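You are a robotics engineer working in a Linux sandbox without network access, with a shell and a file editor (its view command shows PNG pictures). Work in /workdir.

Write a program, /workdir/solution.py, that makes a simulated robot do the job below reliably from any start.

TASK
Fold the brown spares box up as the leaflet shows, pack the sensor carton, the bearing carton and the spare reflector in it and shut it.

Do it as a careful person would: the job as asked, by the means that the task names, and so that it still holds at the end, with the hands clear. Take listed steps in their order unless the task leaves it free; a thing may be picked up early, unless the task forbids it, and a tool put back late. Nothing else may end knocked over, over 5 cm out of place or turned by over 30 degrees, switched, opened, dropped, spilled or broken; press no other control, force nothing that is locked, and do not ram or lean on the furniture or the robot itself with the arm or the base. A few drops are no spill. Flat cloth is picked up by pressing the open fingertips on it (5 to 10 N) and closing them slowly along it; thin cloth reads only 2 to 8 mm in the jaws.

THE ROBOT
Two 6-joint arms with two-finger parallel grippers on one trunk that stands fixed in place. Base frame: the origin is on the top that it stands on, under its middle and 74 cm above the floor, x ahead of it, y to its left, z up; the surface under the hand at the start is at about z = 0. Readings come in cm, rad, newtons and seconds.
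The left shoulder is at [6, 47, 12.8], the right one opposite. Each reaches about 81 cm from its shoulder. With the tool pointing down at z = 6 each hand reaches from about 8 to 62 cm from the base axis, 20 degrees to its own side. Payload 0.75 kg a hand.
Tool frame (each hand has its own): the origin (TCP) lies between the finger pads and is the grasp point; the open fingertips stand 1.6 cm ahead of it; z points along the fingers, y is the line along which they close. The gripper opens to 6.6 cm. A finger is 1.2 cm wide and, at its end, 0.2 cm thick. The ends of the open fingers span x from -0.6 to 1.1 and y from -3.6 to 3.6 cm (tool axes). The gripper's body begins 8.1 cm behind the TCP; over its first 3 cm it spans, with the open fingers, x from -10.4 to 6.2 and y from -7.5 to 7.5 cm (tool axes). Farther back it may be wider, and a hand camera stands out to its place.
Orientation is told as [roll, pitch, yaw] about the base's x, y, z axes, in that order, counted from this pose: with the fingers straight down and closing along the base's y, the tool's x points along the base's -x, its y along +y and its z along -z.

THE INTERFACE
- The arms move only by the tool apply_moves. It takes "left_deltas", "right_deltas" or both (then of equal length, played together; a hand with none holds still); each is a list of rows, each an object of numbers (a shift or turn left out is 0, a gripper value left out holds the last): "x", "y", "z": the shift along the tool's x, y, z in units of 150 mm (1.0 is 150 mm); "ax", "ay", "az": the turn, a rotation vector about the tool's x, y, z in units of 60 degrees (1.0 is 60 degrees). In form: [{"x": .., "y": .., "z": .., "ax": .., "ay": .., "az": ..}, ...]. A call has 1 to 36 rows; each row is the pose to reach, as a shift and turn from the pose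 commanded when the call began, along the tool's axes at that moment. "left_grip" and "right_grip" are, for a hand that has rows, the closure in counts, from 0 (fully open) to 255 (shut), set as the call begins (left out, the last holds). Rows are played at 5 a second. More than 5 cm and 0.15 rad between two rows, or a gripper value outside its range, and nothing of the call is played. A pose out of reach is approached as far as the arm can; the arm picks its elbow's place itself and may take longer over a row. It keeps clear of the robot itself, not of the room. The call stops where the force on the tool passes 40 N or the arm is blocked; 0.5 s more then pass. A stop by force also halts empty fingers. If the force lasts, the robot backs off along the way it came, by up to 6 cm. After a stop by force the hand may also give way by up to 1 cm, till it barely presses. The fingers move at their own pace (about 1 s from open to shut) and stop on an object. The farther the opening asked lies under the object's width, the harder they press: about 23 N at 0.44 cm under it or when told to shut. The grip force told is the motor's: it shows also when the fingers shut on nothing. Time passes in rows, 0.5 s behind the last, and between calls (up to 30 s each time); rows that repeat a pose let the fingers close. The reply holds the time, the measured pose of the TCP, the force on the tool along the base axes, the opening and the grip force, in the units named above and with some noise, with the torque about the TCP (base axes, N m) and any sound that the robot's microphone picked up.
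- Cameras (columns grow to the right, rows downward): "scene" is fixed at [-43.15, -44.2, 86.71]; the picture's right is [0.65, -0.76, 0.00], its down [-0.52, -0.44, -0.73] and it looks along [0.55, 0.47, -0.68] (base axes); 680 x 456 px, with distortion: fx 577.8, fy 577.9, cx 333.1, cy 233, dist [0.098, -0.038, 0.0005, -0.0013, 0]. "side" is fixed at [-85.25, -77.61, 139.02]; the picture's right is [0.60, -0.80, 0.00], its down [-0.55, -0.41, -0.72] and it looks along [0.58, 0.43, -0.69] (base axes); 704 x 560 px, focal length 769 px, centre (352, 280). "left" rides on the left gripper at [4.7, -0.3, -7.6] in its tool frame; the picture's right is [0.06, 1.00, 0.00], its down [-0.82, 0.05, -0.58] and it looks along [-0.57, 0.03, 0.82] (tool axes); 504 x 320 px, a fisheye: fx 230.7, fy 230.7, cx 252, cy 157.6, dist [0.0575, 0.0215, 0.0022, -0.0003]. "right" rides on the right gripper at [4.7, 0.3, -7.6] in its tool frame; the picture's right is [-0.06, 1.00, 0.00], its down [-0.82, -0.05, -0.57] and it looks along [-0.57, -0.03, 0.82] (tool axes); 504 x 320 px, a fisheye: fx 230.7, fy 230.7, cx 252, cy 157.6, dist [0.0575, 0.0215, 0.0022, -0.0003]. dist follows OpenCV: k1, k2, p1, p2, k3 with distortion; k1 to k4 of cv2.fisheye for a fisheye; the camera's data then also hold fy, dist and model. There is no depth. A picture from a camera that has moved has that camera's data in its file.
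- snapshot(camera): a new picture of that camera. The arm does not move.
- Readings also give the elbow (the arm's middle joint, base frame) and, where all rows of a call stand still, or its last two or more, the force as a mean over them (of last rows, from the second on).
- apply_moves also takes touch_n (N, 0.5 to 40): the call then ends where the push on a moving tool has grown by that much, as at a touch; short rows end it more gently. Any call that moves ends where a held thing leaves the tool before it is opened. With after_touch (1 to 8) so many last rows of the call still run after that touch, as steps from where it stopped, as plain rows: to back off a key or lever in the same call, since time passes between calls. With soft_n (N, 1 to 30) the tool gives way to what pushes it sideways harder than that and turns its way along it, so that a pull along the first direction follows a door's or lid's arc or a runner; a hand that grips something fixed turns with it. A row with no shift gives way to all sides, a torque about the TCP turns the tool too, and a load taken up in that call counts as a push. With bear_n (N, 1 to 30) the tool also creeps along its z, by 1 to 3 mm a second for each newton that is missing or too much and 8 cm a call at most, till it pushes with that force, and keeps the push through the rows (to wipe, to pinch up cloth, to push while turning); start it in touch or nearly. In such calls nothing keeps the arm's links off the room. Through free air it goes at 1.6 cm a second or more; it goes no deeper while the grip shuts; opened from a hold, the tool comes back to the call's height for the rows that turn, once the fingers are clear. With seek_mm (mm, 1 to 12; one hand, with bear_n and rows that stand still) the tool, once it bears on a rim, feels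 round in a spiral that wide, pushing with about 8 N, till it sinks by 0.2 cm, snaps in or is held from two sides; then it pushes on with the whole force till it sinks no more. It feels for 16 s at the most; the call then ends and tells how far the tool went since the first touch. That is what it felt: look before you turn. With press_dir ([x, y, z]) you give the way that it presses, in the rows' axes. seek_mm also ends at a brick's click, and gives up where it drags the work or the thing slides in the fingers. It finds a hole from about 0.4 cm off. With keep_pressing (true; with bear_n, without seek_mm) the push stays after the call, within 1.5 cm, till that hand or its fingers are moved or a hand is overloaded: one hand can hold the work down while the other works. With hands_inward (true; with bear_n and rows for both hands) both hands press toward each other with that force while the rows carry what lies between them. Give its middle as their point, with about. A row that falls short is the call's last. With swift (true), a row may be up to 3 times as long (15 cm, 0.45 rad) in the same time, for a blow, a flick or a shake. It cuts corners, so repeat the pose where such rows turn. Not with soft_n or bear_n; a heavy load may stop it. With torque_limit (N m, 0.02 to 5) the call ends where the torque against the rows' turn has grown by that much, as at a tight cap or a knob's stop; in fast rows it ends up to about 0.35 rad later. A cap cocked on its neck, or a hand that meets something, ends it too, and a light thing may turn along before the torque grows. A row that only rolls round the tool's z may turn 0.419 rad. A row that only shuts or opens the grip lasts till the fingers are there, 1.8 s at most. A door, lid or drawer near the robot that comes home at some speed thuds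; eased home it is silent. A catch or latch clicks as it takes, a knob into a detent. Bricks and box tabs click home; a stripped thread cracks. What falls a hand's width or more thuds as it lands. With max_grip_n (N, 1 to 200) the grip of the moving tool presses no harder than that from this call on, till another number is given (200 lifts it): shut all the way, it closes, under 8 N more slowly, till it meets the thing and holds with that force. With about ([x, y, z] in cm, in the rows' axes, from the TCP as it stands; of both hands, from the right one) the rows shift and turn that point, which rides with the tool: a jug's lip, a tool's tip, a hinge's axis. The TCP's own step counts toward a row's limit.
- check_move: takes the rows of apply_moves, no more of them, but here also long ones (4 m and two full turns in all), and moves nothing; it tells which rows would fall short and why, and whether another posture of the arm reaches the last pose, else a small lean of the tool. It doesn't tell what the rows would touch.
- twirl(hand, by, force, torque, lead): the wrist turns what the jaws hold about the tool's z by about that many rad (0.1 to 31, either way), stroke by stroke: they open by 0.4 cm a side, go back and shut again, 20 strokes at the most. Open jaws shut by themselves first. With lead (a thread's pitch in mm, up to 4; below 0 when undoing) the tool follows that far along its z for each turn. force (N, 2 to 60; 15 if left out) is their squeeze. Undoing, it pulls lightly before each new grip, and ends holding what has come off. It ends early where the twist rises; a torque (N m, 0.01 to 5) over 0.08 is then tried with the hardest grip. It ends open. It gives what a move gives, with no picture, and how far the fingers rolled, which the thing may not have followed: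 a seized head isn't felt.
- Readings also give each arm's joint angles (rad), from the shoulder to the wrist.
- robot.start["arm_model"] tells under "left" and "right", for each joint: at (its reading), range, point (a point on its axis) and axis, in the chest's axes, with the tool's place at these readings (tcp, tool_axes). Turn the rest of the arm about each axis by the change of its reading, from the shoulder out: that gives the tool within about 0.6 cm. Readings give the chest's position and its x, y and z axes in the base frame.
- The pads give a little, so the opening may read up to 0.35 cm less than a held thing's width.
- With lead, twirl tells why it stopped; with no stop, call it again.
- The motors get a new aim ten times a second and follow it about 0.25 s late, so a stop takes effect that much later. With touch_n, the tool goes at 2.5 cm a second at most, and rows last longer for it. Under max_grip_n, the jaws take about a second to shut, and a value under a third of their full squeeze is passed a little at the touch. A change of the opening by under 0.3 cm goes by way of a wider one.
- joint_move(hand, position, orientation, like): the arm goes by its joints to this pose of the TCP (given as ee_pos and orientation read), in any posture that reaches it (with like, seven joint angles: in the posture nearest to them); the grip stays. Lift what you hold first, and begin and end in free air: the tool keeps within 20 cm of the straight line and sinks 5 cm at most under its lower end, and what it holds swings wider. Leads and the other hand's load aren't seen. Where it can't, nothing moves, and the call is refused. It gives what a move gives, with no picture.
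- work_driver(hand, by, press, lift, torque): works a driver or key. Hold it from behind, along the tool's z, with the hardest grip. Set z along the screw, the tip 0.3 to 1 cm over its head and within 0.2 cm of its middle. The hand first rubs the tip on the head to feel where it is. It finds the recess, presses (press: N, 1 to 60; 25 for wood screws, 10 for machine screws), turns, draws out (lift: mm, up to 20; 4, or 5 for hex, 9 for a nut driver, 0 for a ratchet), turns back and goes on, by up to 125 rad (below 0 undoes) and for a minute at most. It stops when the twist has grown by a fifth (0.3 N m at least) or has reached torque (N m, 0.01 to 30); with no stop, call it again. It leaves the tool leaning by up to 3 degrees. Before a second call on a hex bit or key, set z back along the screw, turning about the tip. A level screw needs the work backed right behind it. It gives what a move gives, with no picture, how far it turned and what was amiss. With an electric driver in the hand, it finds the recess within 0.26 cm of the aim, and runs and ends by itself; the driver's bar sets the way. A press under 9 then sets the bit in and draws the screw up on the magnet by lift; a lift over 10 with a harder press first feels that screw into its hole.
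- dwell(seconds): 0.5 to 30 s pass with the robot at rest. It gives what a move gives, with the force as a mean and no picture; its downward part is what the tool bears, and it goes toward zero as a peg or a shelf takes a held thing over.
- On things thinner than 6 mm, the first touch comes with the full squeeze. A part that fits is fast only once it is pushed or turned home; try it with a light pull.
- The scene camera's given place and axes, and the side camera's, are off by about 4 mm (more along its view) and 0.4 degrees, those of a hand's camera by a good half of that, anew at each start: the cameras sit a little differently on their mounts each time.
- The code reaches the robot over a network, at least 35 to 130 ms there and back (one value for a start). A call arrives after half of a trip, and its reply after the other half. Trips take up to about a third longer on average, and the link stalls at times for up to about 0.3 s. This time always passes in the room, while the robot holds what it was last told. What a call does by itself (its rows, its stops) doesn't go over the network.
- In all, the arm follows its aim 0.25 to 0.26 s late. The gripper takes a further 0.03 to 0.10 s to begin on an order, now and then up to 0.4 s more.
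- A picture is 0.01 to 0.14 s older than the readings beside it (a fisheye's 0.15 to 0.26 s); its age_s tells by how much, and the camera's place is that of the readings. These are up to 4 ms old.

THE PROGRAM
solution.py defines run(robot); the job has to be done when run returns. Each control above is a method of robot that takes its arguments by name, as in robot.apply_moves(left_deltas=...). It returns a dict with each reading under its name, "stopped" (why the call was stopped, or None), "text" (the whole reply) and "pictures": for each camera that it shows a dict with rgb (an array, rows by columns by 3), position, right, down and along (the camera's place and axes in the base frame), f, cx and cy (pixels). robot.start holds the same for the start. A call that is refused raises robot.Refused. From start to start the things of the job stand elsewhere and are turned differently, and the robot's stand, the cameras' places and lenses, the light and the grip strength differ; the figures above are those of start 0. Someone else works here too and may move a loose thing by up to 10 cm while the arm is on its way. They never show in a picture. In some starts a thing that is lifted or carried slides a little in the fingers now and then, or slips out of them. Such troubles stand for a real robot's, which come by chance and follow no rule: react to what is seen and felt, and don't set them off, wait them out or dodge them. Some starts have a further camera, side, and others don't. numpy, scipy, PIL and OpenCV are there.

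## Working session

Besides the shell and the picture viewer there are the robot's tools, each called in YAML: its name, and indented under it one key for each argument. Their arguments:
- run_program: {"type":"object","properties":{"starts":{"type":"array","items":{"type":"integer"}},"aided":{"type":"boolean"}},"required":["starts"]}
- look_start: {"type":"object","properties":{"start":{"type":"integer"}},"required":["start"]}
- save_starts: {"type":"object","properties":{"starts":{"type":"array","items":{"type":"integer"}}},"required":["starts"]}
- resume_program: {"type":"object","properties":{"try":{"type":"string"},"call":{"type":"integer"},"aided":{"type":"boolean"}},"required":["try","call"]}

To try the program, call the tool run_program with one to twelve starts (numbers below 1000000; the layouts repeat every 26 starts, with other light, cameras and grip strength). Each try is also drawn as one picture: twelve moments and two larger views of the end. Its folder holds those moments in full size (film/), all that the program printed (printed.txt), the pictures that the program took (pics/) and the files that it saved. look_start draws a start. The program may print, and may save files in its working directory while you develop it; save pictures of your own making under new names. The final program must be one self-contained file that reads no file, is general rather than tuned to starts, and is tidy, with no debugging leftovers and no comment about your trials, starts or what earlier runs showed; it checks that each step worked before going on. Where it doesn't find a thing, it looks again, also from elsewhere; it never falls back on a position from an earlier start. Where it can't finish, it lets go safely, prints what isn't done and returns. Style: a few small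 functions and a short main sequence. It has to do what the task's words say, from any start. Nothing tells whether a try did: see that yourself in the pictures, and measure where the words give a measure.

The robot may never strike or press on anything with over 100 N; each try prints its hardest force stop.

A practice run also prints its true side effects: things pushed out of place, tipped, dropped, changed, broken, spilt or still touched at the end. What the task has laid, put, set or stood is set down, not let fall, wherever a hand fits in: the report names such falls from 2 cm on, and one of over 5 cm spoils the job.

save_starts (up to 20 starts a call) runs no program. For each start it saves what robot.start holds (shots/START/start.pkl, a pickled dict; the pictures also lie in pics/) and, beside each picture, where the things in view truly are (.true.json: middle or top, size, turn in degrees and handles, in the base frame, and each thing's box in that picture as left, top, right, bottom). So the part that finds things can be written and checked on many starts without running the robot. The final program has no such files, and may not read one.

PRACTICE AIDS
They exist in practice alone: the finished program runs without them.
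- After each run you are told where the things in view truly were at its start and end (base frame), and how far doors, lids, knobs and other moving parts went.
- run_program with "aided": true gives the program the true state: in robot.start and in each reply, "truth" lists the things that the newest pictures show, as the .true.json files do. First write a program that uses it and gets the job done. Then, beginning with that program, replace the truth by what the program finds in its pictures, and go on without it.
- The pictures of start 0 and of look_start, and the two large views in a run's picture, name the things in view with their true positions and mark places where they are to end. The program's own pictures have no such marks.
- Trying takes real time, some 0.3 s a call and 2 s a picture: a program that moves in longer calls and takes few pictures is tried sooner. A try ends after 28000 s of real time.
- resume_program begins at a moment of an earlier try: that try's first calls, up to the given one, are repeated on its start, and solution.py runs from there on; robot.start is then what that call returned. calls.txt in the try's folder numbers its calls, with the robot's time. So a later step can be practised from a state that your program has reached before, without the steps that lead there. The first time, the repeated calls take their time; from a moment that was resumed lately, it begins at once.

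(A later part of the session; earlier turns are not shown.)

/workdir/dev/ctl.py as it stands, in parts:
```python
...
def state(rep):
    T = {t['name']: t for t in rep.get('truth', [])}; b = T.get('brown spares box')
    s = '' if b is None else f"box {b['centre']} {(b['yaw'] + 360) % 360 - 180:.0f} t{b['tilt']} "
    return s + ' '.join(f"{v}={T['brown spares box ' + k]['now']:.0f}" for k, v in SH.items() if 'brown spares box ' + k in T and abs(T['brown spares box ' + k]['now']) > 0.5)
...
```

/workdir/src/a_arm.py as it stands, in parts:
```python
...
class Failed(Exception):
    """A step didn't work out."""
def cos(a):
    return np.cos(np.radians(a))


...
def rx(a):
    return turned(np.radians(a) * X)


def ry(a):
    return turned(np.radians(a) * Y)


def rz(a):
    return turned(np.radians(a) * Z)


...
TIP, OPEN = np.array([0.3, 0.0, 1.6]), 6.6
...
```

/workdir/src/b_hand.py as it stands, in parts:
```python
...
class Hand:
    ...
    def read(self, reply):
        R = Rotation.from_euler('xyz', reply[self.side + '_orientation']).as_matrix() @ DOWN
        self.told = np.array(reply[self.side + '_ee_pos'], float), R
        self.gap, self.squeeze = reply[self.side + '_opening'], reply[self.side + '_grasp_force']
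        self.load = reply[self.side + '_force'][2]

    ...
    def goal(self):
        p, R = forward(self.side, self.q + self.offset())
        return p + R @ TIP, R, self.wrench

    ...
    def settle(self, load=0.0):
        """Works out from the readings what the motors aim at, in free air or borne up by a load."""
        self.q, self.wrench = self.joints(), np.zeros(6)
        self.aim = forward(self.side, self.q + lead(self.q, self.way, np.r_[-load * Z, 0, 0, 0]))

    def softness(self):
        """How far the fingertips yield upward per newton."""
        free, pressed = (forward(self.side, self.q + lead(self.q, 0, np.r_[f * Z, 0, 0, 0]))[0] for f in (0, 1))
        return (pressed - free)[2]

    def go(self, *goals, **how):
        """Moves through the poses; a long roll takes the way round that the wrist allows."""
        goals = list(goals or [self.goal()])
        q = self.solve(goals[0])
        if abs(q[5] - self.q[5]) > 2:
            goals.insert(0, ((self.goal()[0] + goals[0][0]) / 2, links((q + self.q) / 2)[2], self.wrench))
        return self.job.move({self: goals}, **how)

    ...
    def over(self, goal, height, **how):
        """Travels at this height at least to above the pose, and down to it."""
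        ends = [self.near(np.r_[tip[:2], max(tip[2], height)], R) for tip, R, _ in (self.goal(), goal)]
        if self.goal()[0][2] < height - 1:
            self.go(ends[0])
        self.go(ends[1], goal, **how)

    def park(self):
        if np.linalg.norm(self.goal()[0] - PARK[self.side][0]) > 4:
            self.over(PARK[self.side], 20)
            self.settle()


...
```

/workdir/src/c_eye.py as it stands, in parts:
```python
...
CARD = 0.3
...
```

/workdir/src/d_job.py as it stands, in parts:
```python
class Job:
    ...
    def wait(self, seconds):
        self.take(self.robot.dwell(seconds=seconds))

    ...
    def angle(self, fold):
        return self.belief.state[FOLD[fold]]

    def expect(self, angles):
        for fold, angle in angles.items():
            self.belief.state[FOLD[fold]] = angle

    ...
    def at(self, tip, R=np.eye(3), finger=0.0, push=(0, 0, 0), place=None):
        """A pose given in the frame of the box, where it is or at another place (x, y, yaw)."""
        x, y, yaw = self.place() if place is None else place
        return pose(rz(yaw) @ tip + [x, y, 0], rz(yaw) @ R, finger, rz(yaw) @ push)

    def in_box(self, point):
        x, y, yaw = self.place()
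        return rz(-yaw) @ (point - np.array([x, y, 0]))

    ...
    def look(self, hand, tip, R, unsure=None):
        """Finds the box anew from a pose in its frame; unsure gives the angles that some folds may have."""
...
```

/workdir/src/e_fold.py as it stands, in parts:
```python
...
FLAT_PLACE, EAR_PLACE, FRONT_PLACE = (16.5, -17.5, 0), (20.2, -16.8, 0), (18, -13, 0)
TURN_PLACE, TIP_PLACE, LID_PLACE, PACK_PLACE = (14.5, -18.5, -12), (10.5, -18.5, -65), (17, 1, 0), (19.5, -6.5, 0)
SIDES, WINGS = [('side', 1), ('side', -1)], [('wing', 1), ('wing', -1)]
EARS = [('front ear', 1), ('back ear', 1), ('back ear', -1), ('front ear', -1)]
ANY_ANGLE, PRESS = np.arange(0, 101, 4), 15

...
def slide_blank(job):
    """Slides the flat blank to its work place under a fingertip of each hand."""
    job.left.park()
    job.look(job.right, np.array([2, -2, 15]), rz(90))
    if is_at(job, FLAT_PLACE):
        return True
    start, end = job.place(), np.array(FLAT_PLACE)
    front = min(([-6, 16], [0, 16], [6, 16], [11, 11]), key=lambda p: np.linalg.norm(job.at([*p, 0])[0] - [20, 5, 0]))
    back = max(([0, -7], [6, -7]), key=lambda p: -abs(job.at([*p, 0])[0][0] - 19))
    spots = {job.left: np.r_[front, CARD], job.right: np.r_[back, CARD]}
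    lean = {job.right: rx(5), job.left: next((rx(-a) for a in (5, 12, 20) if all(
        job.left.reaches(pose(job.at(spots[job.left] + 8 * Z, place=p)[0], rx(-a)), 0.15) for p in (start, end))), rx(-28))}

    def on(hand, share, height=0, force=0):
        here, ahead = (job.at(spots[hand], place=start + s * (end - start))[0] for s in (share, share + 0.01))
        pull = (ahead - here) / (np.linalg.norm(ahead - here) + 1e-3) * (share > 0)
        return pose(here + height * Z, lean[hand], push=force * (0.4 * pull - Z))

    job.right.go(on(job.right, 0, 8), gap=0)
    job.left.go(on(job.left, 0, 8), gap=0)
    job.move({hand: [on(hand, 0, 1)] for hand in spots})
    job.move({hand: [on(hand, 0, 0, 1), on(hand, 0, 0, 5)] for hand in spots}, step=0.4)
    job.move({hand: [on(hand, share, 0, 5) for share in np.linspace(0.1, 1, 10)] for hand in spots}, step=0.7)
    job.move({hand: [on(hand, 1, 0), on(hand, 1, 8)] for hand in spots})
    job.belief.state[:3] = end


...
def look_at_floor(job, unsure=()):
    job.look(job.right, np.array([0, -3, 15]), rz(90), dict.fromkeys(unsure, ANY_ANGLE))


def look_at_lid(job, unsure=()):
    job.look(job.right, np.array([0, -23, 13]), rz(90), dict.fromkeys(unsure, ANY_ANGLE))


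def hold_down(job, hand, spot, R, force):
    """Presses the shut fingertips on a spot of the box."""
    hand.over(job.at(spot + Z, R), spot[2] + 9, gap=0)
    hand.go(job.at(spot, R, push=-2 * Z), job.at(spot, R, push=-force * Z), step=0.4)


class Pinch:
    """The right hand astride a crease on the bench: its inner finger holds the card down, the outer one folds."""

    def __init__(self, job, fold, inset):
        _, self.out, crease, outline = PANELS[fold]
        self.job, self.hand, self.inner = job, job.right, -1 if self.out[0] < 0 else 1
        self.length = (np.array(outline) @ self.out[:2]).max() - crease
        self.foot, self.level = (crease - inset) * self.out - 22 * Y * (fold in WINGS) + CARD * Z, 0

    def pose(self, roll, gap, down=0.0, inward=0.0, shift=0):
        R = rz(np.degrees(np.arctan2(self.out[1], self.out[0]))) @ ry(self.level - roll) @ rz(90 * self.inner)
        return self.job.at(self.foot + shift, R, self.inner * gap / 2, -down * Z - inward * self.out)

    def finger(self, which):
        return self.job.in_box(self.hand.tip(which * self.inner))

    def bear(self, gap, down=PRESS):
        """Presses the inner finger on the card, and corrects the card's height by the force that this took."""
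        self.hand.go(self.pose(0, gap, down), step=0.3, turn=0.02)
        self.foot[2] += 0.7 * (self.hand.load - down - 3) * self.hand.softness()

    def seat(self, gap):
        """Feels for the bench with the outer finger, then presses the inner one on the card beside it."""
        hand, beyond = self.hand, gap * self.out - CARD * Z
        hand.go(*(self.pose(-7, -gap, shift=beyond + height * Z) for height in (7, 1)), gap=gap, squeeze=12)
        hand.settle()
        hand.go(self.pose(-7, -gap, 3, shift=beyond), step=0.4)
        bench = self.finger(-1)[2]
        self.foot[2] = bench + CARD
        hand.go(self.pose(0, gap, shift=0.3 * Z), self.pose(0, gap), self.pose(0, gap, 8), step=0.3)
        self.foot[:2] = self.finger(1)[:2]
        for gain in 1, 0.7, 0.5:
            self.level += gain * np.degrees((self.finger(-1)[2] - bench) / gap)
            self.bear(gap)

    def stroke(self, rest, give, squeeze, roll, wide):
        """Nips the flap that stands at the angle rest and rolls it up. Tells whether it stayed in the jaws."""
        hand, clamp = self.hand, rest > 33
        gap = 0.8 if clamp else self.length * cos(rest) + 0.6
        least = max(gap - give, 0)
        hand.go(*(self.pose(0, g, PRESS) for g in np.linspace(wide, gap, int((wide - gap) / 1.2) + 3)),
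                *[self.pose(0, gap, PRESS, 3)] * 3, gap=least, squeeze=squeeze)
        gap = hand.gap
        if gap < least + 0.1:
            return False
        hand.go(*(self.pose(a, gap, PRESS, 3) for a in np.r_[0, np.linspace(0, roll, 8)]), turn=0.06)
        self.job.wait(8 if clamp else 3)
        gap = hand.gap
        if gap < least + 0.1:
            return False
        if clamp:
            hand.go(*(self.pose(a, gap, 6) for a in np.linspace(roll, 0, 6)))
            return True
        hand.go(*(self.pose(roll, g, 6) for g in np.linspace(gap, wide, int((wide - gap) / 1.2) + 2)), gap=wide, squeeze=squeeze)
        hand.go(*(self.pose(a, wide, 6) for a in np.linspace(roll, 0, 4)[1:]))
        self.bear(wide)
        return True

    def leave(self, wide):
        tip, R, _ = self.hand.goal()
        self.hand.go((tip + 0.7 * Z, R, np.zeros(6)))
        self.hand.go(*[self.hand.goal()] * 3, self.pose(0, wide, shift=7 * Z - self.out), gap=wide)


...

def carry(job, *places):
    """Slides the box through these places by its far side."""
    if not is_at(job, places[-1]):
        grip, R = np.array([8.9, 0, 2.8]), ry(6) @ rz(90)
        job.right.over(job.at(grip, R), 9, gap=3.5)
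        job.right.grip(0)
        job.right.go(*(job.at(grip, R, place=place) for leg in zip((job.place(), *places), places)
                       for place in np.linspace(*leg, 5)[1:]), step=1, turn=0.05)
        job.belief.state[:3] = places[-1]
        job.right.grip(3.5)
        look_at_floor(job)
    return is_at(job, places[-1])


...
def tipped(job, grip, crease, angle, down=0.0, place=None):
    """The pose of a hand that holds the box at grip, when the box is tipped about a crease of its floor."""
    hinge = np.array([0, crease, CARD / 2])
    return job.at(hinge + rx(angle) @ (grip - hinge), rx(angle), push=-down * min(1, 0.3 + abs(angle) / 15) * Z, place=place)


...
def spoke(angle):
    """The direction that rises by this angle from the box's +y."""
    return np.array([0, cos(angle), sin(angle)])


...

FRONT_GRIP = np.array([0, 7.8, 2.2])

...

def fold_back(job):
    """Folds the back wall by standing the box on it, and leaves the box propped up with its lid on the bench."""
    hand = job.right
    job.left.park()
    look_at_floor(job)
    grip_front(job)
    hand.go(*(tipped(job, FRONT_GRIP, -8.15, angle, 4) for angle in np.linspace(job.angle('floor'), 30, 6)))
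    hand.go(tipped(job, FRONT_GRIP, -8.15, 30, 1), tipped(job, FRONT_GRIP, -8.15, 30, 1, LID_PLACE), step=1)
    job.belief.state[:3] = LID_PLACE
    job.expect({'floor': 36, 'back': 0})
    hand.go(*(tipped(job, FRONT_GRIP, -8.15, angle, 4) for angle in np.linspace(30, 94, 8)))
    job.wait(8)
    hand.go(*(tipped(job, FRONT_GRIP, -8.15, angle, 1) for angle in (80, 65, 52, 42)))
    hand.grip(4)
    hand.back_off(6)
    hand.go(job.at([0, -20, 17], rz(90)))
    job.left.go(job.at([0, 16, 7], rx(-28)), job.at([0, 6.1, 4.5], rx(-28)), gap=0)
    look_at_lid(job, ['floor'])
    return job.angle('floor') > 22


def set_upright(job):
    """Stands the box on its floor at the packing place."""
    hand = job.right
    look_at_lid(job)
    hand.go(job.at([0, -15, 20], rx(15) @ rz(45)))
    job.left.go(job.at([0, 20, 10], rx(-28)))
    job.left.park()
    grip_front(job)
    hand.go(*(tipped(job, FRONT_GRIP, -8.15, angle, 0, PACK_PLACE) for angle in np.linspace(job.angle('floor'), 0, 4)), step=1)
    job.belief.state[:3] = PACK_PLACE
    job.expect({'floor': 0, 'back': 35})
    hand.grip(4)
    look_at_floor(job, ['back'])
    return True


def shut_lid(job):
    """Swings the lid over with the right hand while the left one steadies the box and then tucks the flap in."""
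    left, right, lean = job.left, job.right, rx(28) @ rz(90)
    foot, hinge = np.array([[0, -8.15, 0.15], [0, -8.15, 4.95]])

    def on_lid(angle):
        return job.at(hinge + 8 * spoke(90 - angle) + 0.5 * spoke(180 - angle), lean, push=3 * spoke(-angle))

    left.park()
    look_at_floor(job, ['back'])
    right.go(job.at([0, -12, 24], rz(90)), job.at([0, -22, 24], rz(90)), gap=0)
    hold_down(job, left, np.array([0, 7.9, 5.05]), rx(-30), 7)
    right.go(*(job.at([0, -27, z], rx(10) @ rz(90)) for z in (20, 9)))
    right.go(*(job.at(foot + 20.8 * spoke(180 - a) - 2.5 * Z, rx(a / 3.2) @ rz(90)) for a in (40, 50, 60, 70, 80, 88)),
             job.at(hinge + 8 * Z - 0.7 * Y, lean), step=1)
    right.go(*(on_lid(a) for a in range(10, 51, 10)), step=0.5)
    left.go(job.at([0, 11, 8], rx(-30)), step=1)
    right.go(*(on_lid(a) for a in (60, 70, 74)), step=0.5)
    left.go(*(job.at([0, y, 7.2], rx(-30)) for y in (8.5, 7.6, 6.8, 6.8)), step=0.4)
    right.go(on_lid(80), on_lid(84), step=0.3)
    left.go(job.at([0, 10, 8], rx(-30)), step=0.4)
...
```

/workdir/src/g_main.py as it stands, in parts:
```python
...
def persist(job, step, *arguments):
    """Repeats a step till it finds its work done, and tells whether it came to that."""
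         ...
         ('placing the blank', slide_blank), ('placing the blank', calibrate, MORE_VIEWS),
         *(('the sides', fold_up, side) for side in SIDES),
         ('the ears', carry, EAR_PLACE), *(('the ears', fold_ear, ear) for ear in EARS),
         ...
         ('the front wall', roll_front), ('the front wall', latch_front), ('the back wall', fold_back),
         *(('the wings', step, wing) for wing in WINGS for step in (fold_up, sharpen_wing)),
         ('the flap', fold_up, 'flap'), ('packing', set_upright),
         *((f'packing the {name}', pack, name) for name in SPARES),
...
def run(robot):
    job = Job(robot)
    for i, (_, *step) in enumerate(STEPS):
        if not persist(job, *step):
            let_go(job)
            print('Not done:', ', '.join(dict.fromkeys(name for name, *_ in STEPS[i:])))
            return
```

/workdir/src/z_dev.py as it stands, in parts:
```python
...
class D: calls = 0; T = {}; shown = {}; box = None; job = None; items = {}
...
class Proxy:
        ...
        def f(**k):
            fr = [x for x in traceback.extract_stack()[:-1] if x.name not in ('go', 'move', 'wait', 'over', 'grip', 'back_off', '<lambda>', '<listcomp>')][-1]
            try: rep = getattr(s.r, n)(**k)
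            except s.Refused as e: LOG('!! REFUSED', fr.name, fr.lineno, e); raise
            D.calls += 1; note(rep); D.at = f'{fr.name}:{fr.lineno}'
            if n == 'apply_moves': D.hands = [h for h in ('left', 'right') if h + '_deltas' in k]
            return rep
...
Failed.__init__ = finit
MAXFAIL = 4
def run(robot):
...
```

```bash
cd /workdir
cp src/e_fold.py dev/e_fold_059.py
python3 - <<'E'
p='src/e_fold.py'; s=open(p).read()
s=s.replace("TURN_PLACE, TIP_PLACE, LID_PLACE, PACK_PLACE = (14.5, -18.5, -12), (10.5, -18.5, -65), (17, 1, 0), (19.5, -6.5, 0)","TURN_PLACE, TIP_PLACE, PACK_PLACE = (14.5, -18.5, -12), (10.5, -18.5, -65), (19.5, -6.7, 0)")
s=s.replace("ANY_ANGLE, PRESS = np.arange(0, 101, 4), 15","ANY_ANGLE, PRESS = np.arange(0, 101, 4), 12")
a=s.index("def look_at_lid"); b=s.index("def hold_down")
s=s[:a]+s[b:]
a=s.index("class Pinch"); b=s.index("def carry(")
s=s[:a]+'''class Pinch:
    """The right hand astride a side's crease: its inner finger holds the floor down, the outer one folds."""

    def __init__(self, job, s):
        self.job, self.hand, self.s, self.foot, self.level = job, job.right, s, np.array([7.65 * s, 0, CARD]), 0

    def pose(self, roll, gap, down=0.0, inward=0.0, shift=0):
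        R = ry(self.s * (self.level - roll)) @ rz(90)
        return self.job.at(self.foot + shift, R, self.s * gap / 2, -down * Z - inward * self.s * X)

    def finger(self, which):
        """Where the inner (1) or the outer (-1) fingertip is."""
        return self.job.in_box(self.hand.tip(which * self.s))

    def bear(self):
        """Presses the inner finger on the card, and corrects the card's height if the force is far off."""
        hand = self.hand
        hand.go(self.pose(0, OPEN, PRESS), step=0.3, turn=0.02)
        self.foot[2] += 0.6 * (hand.load - np.clip(hand.load, PRESS, PRESS + 8)) * hand.softness()

    def seat(self):
        """Feels for the bench with the outer finger, then presses the inner one on the card beside it."""
        hand, beyond = self.hand, OPEN * self.s * X - CARD * Z
        hand.go(*(self.pose(-7, -OPEN, shift=beyond + height * Z) for height in (7, 1)), gap=OPEN, squeeze=9)
        hand.settle()
        hand.go(self.pose(-7, -OPEN, 3, shift=beyond), step=0.4)
        bench = self.finger(-1)[2]
        self.foot[2] = bench + CARD
        hand.go(self.pose(0, OPEN, shift=0.3 * Z), self.pose(0, OPEN), self.pose(0, OPEN, PRESS), step=0.3)
        self.foot = self.finger(1)
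        for gain in 1, 0.7:
            self.level += gain * np.degrees((self.finger(-1)[2] - bench) / OPEN)
            self.bear()

    def stroke(self, rest, give, squeeze, roll):
        """Nips the side, which stands at the angle rest, and rolls it up. Tells whether it stayed in the jaws."""
        hand, clamp = self.hand, rest > 33
        gap = 0.8 if clamp else 4.8 * cos(rest) + 0.6
        least = max(gap - give, 0)
        hand.go(*(self.pose(0, g, PRESS) for g in np.linspace(OPEN, gap, int((OPEN - gap) / 1.2) + 3)),
                *[self.pose(0, gap, PRESS, 3)] * 3, gap=least, squeeze=squeeze)
        gap = hand.gap
        if gap < least + 0.1:
            return False
        hand.go(*(self.pose(a, gap, PRESS, 3) for a in np.r_[0, np.linspace(0, roll, 8)]), turn=0.06)
        self.job.wait(8 if clamp else 3)
        gap = hand.gap
        if gap < least + 0.1:
            return False
        if clamp:
            hand.go(*(self.pose(a, gap, 6) for a in np.linspace(roll, 0, 6)))
            return True
        hand.go(*(self.pose(roll, g, 6) for g in np.linspace(gap, OPEN, int((OPEN - gap) / 1.2) + 2)), gap=OPEN, squeeze=squeeze)
        hand.go(*(self.pose(a, OPEN, 6) for a in np.linspace(roll, 0, 4)[1:]))
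        self.bear()
        return True

    def leave(self):
        tip, R, _ = self.hand.goal()
        self.hand.go((tip + 0.7 * Z, R, np.zeros(6)))
        self.hand.go(*[self.hand.goal()] * 4, self.pose(0, OPEN, shift=7 * Z - self.s * X), gap=OPEN)


def fold_side(job, side):
    """Folds up a side in ever larger strokes, since it springs back after each."""
    look_at_floor(job, [side])
    if job.angle(side) > 73:
        return True
    if side[1] < 0:
        carry(job, EAR_PLACE)
    pinch = Pinch(job, side[1])
    pinch.seat()
    for needed_below, *stroke in (14, 0, 1, 9, 13), (18, 5, 2, 9, 44), (34, 23, 2.5, 14, 44), (90, 39, 1, 20, 54):
        if job.angle(side) < needed_below and not pinch.stroke(*stroke):
            break
    else:
        job.expect({side: 78})
    pinch.leave()


'''+s[b:]
a=s.index("FRONT_GRIP ="); b=s.index("def shut_lid")
s=s[:a]+'''def fold_back(job):
    """Folds the back wall by taking the box by its front wall and standing it on its back."""
    hand, grip = job.right, np.array([0, 7.8, 2.2])
    job.left.park()
    look_at_lid(job)
    if job.angle('back') > 24:
        return True
    hand.go(job.at(grip + 14 * Z), job.at(grip), gap=4)
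    hand.grip(0, rows=5)
    if not 0.5 < hand.gap < 1.4:
        raise Failed('the front wall was missed')
    hand.go(tipped(job, grip, -8.15, 3), tipped(job, grip, -8.15, 3, 0, PACK_PLACE), step=1)
    job.belief.state[:3] = PACK_PLACE
    job.expect({'back': 40})
    hand.go(*(tipped(job, grip, -8.15, angle, 4) for angle in np.linspace(3, 96, 13)))
    job.wait(8)
    hand.go(*(tipped(job, grip, -8.15, angle) for angle in np.linspace(84, 0, 8)))
    hand.go(*[job.at(grip)] * 3, job.at(grip + 18 * Z), gap=4)


def look_at_lid(job, unsure=()):
    job.look(job.right, np.array([0, -10, 22]), rz(90), dict.fromkeys(('back', *unsure), ANY_ANGLE))


def steady_box(job):
    """Holds the box by the left fingertips on the top of its front wall."""
    spot = np.array([0, 7.8, 5.05])
    if np.linalg.norm(job.in_box(job.left.tip()) - spot) > 2:
        hold_down(job, job.left, spot, rx(-30), 6)


def along_lid(distance, slope, x=0.0):
    """A point of the back wall and lid, which rise in line from the floor's back crease."""
    return np.array([x, -8.15, CARD / 2]) + distance * spoke(180 - slope)


def raise_lid(job, x, edge, depth, R, rear):
    """Lifts the lid upright by its far edge at x, with the rear finger, and clamps it that deep under the edge."""
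    hand, slope, gap = job.right, job.angle('back'), 4.5

    def on(slope, depth, gap, shift=0):
        return job.at(along_lid(edge, slope, x) - depth * R @ Z - CARD / 2 * Y + shift, R, rear * gap / 2)

    hand.over(on(slope, 3, gap, -1.5 * Y), 22, gap=gap)
    hand.go(*(on(s, d, gap) for s, d in np.linspace((slope, 3), (UPRIGHT, depth), 8)), step=1)
    hand.go(*(on(UPRIGHT, depth, gap) for gap in (4.5, 3.5, 2.3, 1.1, CARD, CARD, CARD)), gap=0)
    if hand.gap < 0.1:
        raise Failed('the lid was missed')


def fold_wing(job, wing):
    """Clamps a wing of the upright lid and twists it inward."""
    look_at_lid(job, [wing])
    if job.angle(wing) > 78:
        return True
    hand, s, lean = job.right, wing[1], ry(15)

    def on(angle, height=0):
        R = rz(90 + s * (angle - 90))
        return job.at(along_lid(18.2, UPRIGHT, 8.25 * s) + R @ (3.3 * X + (height - 2.2) * lean @ Z), R @ lean)

    steady_box(job)
    raise_lid(job, 11.55 * s, 18.2, 2.2, rz(90 - 90 * s) @ lean, -s)
    for a in (10, 40, 70, 100, 130):
        hand.go(*(on(angle) for angle in (a, a + 10, a + 20)))
    job.wait(8)
    job.expect({wing: 86})
    hand.go(*(on(angle) for angle in np.linspace(140, 88, 5)))
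    hand.go(*[on(88)] * 5, on(88, 7), gap=3)


def fold_flap(job):
    """Clamps the flap of the upright lid and bends it by laying the lid back."""
    look_at_lid(job, ['flap'])
    if job.angle('flap') > 62:
        return True
    hand = job.right

    def on(slope, angle, height=0):
        R = rx(90 - slope - angle)
        return job.at(along_lid(20.1, slope) + (1.2 + height) * R @ Z, R)

    steady_box(job)
    raise_lid(job, 0, 24.1, 2.8, np.eye(3), -1)
    for way in np.linspace((UPRIGHT, 0), (10, 138), 16).reshape(4, 4, 2):
        hand.go(*(on(*angles) for angles in way), step=1.5)
    job.wait(8)
    job.expect({'flap': 76})
    hand.go(on(20, 100), on(30, 76))
    hand.go(*[on(30, 76)] * 4, on(30, 76, 8), gap=4)


'''+s[b:]
s=s.replace("ANY_ANGLE, PRESS = np.arange(0, 101, 4), 12","ANY_ANGLE, PRESS, UPRIGHT = np.arange(0, 101, 4), 12, 88")
s=s.replace('''    left.park()
    look_at_floor(job, ['back'])
''','''    look_at_lid(job)
''').replace("    hold_down(job, left, np.array([0, 7.9, 5.05]), rx(-30), 7)\n","    steady_box(job)\n")
open(p,'w').write(s)
p='src/g_main.py'; s=open(p).read()
s=s.replace("fold_up, side","fold_side, side").replace("*(('the wings', step, wing) for wing in WINGS for step in (fold_up, sharpen_wing)),\n         ('the flap', fold_up, 'flap'), ('packing', set_upright),","*(('the wings', fold_wing, wing) for wing in WINGS), ('the flap', fold_flap),")
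open(p,'w').write(s)
p='src/z_dev.py'; s=open(p).read()
s=s.replace("MAXFAIL = 4","MAXFAIL = 1")
s=s.replace("        if not persist(job, *step):","        D.n = 0\n        def once(job, *a, f=step[0]):\n            D.n += 1\n            if D.n > (8 if f in (fold_side, slide_blank) else 3): raise SystemExit\n            return f(job, *a)\n        if not persist(job, once, *step[1:]):")
open(p,'w').write(s)
E
./mk 19 058_start3 15
```

```text
resume at call 310
```

resume_program:
  try: "058_start3"
  call: 310
  aided: true

```text
start 3: the program ran to its end; ended at 830 s after 38 calls; force stops 0; side effects: spares box flap is still touched; picture: runs/060_start3/film.png
truly, at the start (base frame, cm): brown spares box middle [12.8, -22.0, 0.2], turned 171.0 degrees; sensor carton middle [13.1, 16.1, 1.5], turned 176.0 degrees; brown spares box inside top [12.8, -22.1, 0.3], turned 171.0 degrees; bearing carton middle [14.1, 24.0, 1.4], turned 176.0 degrees; spare reflector middle [15.1, 31.9, 1.3], turned 169.0 degrees; brown spares box left front ear middle [25.4, -13.0, 0.2], turned to -0.0 degrees (shut 90.0, open 0.0); brown spares box inner wall middle [15.2, -6.1, 0.2], turned to 0.0 degrees (shut 90.0, open 0.0); orange wiper middle [35.2, 35.7, 1.9], its own corners [[25.3, 33.6, 2.6], [26.5, 41.3, 0.1], [45.1, 45.6, 0.1], [32.3, 31.2, 1.0]], 28% lying open; brown spares box wall top middle [14.8, -8.8, 0.2], turned to -0.0 degrees (shut 90.0, open 0.0); brown spares box front wall middle [14.4, -11.5, 0.2], turned to -0.0 degrees (shut 90.0, open 0.0); blue t-shirt middle [57.2, 37.6, 4.6], its own corners (two of the hem, then the upper outer ends) [[47.3, 41.9, 0.2], [50.5, 40.0, 0.1], [47.5, 33.6, 3.1], [47.5, 35.1, 0.4]], the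 middle of its top edge [63.0, 35.4, 7.9], 13% lying open; leaflet middle [48.3, -19.1, 13.3], turned -86.0 degrees; spares tray middle [14.1, 24.0, 0.7], turned 173.0 degrees; brown spares box left side middle [23.8, -23.6, 0.2], turned to 0.0 degrees (shut 90.0, open 0.0); brown spares box right front ear middle [3.5, -9.7, 0.2], turned to -0.0 degrees (shut 90.0, open 0.0); brown spares box right side middle [1.9, -20.3, 0.2], turned to 0.0 degrees (shut 90.0, open 0.0)
truly, at the end (base frame, cm): brown spares box middle [19.0, -6.6, 0.4], turned 179.0 degrees; sensor carton middle [13.1, 16.1, 1.5], turned 176.0 degrees; brown spares box inside top [19.0, -6.8, 0.5], turned 179.0 degrees; bearing carton middle [14.1, 24.0, 1.4], turned 176.0 degrees; spare reflector middle [15.1, 31.9, 1.3], turned 169.0 degrees; brown spares box wall top middle [19.1, 1.1, 5.5], turned to 78.0 degrees (shut 90.0, open 0.0); brown spares box inner wall middle [19.1, 0.7, 3.2], turned to 101.0 degrees (shut 90.0, open 0.0); brown spares box front wall middle [19.1, 1.5, 3.0], turned to 89.5 degrees (shut 90.0, open 0.0); brown spares box left front ear middle [24.9, 1.0, 3.1], turned to 89.6 degrees (shut 90.0, open 0.0); brown spares box left side middle [27.7, -6.8, 2.8], turned to 88.8 degrees (shut 90.0, open 0.0); brown spares box right side middle [10.3, -6.6, 2.8], turned to 88.8 degrees (shut 90.0, open 0.0); orange wiper middle [35.2, 35.7, 1.9], its own corners [[25.3, 33.6, 2.6], [26.5, 41.3, 0.1], [45.1, 45.6, 0.1], [32.3, 31.2, 1.0]], 28% lying open; brown spares box left back ear middle [24.9, -14.8, 2.6], turned to 86.9 degrees (shut 90.0, open 0.0); brown spares box right back ear middle [12.8, -14.6, 2.6], turned to 87.7 degrees (shut 90.0, open 0.0); brown spares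 box back wall middle [18.8, -17.2, 0.6], turned to 11.3 degrees (shut 90.0, open 0.0); spares tray middle [14.1, 24.0, 0.7], turned 173.0 degrees
truly, parts that move: brown spares box left front ear turns from 90 (shut) to 0 (open) degrees: -0 at the start, -0 to 90 on the way, 89.6 at the end; brown spares box inner wall turns from 90 (shut) to 0 (open) degrees: 0 at the start, 0 to 106.8 on the way, 101 at the end; brown spares box wall top turns from 90 (shut) to 0 (open) degrees: -0 at the start, -0 to 98.3 on the way, 78 at the end; brown spares box front wall turns from 90 (shut) to 0 (open) degrees: -0 at the start, -0 to 90.5 on the way, 89.5 at the end; brown spares box left side turns from 90 (shut) to 0 (open) degrees: 0 at the start, 0 to 92.1 on the way, 88.8 at the end; brown spares box right front ear turns from 90 (shut) to 0 (open) degrees: -0 at the start, -0 to 104.2 on the way, 89.6 at the end; brown spares box right side turns from 90 (shut) to 0 (open) degrees: 0 at the start, 0 to 91.6 on the way, 88.8 at the end; brown spares box left back ear turns from 90 (shut) to 0 (open) degrees: 87.6 at the start, 86.9 to 96.7 on the way, 86.9 at the end
```

```bash
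cd /workdir; N=200 W=140 ./C 060_start3 317 420 | grep -v -E 'view:.*/[0-9]+$' | head -60
```

```text
  318 fold_back:865 r -0.1,7.9,2.4 e-0.1,0.1,0.2 F0,1,1 w3.99/0
  319 fold_back:866 r -0.1,7.8,2.3 e-0.1,0.0,0.1 F1,1,4 w0.84/34
  320 fold_back:869 r 1.0,13.9,3.1 e-0.2,-0.0,0.1 F-2,-4,-0 w0.84/33 box 18.7,-6.7,-1.0 BW=-0
  321 fold_back:872 r 0.0,-11.7,16.0 e0.0,0.1,0.2 F1,-2,6 w0.90/33 box 19.0,-7.9,0.0 t=90 BE+=90 BW=90 BE-=90
  322 fold_back:873 r 0.0,-11.8,16.0 e0.0,0.0,0.2 F1,-1,8 w0.90/33
  323 fold_back:874 r -0.0,7.8,2.3 e-0.0,0.0,0.1 F-0,-4,-0 w0.84/33 box 19.0,-6.6,-1.0 t=0 IW=101 WT=79 BE+=87 BW=10 BE-=88
  324 fold_back:875 r -0.0,7.7,20.3 e-0.0,-0.1,0.1 F-1,-5,-3 w4.05/0 t=2 BW=12
  326 view:538 r 0.0,-10.0,22.1 e0.0,-0.0,0.1 F0,3,1 w6.60/0 LID=-3
V 329 ok 309 0.99 [19.2 -6.8 -0.2] [ 0.2 -0.2  0.8] BW=9/10
  330 fold_back:865 r -0.1,7.8,2.2 e-0.1,-0.0,0.0 F0,0,1 w3.99/0
  331 fold_back:866 r -0.1,7.8,2.1 e-0.1,-0.0,-0.1 F1,-1,1 w0.84/33
  332 fold_back:869 r 0.1,7.9,2.7 e-0.1,0.1,-0.4 F0,-0,-2 w0.84/33 box 19.3,-6.5,-1.0 t=4
  333 fold_back:872 r -0.0,-11.7,16.0 e-0.0,0.1,0.2 F-0,-1,11 w0.87/33 box 19.1,-7.9,0.0 t=92 BE+=91 LID=2 BW=91 BE-=91
  334 fold_back:873 r -0.0,-11.8,16.0 e-0.0,0.1,0.2 F-0,0,9 w0.87/33 BE+=97 BE-=97
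  335 fold_back:874 r -0.0,7.8,2.1 e-0.0,-0.0,-0.1 F-1,-4,-2 w0.84/32 box 19.1,-6.6,-1.0 t=0 BE+=87 BW=9 BE-=88
  336 fold_back:875 r 0.0,7.8,20.1 e0.0,-0.0,-0.1 F-2,-4,-2 w4.02/0 t=2 BW=11
  338 view:538 r -0.0,-9.9,22.0 e-0.0,0.1,-0.0 F-0,3,0 w6.60/0 LID=-3
V 341 ok 312 1.0 [19.5 -6.7 -0.4] [ 0.3 -0.2  0.6] BW=9/9
  342 fold_back:865 r -0.0,7.7,2.2 e-0.0,-0.1,-0.0 F-0,1,1 w3.99/0
  343 fold_back:866 r 0.0,7.7,2.0 e0.0,-0.1,-0.2 F0,1,1 w0.84/33
  344 fold_back:869 r -0.2,7.8,2.9 e-0.2,0.1,-0.1 F0,2,-1 w0.84/33 t=4
  345 fold_back:872 r 0.0,-11.8,16.0 e0.0,0.0,0.2 F-1,1,8 w0.84/33 box 18.9,-7.7,0.0 t=93 BE+=90 LID=2 BW=91 BE-=90
  346 fold_back:873 r -0.0,-11.9,16.0 e-0.0,-0.0,0.2 F1,0,11 w0.84/33 BE+=95 BE-=95
  347 fold_back:874 r 0.0,7.7,2.1 e0.0,-0.1,-0.1 F-1,-4,-1 w0.84/33 box 18.9,-6.8,-1.0 t=1 BE+=87 BW=9 BE-=88
  348 fold_back:875 r 0.1,7.8,20.1 e0.1,-0.0,-0.1 F-1,-5,-2 w4.02/0 BW=11
## CUT
```

```bash
cd /workdir && ls && wc -l src/*.py && cat mk L C
```

```text
C
L
dev
lg
lg2
mk
pics
runs
shots
solution.py
src
start0
tab.py
   91 src/a_arm.py
  111 src/b_hand.py
  264 src/c_eye.py
   86 src/d_job.py
  426 src/e_fold.py
    1 src/f_pack.py
   56 src/g_main.py
   88 src/z_dev.py
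 1123 total
#!/usr/bin/env python3
"""mk [final] | mk UNTIL [RUNFOLDER STEP] [+exp]"""
import sys,pickle,glob
a=[x for x in sys.argv[1:] if x[0]!='+']; src=''.join(open(f).read() for f in sorted(glob.glob('/workdir/src/[a-y]_*.py')))
if a[:1]!=['final']:
    res=None
    if len(a)>1:
        f=open(glob.glob(f'/workdir/runs/{a[1]}')[0]+'/dat.pkl','rb')
        while True:
            d=pickle.load(f)
            if d[0]==int(a[2].split(':')[0]): res=pickle.dumps((int(a[2].split(':')[-1]),*d[1:])); print('resume at call',d[1]); break
    src+=open('/workdir/src/z_dev.py').read()+''.join(open(f'/workdir/dev/{x[1:]}.py').read() for x in sys.argv[1:] if x[0]=='+')+f'UNTIL={a[0] if a else 99}\nRESUME={res!r}\n'
open('/workdir/solution.py','w').write(src); compile(src,'s','exec')
#!/bin/bash
# L RUNGLOB [regex] : summary lines of logs (default: everything but per-call lines)
for d in /workdir/runs/$1; do echo "== $(basename $d)"; grep -E "${2:-^[^ ]}" $d/log.txt | cut -c1-${W:-170} | tail -${N:-70}; done
#!/bin/bash
# C RUNGLOB FROM TO : log lines between two calls
awk -v a=$2 -v b=$3 '/^  /{n=$1} n>=a&&n<=b' /workdir/runs/$1/log.txt | cut -c1-${W:-170} | head -${N:-90}
```

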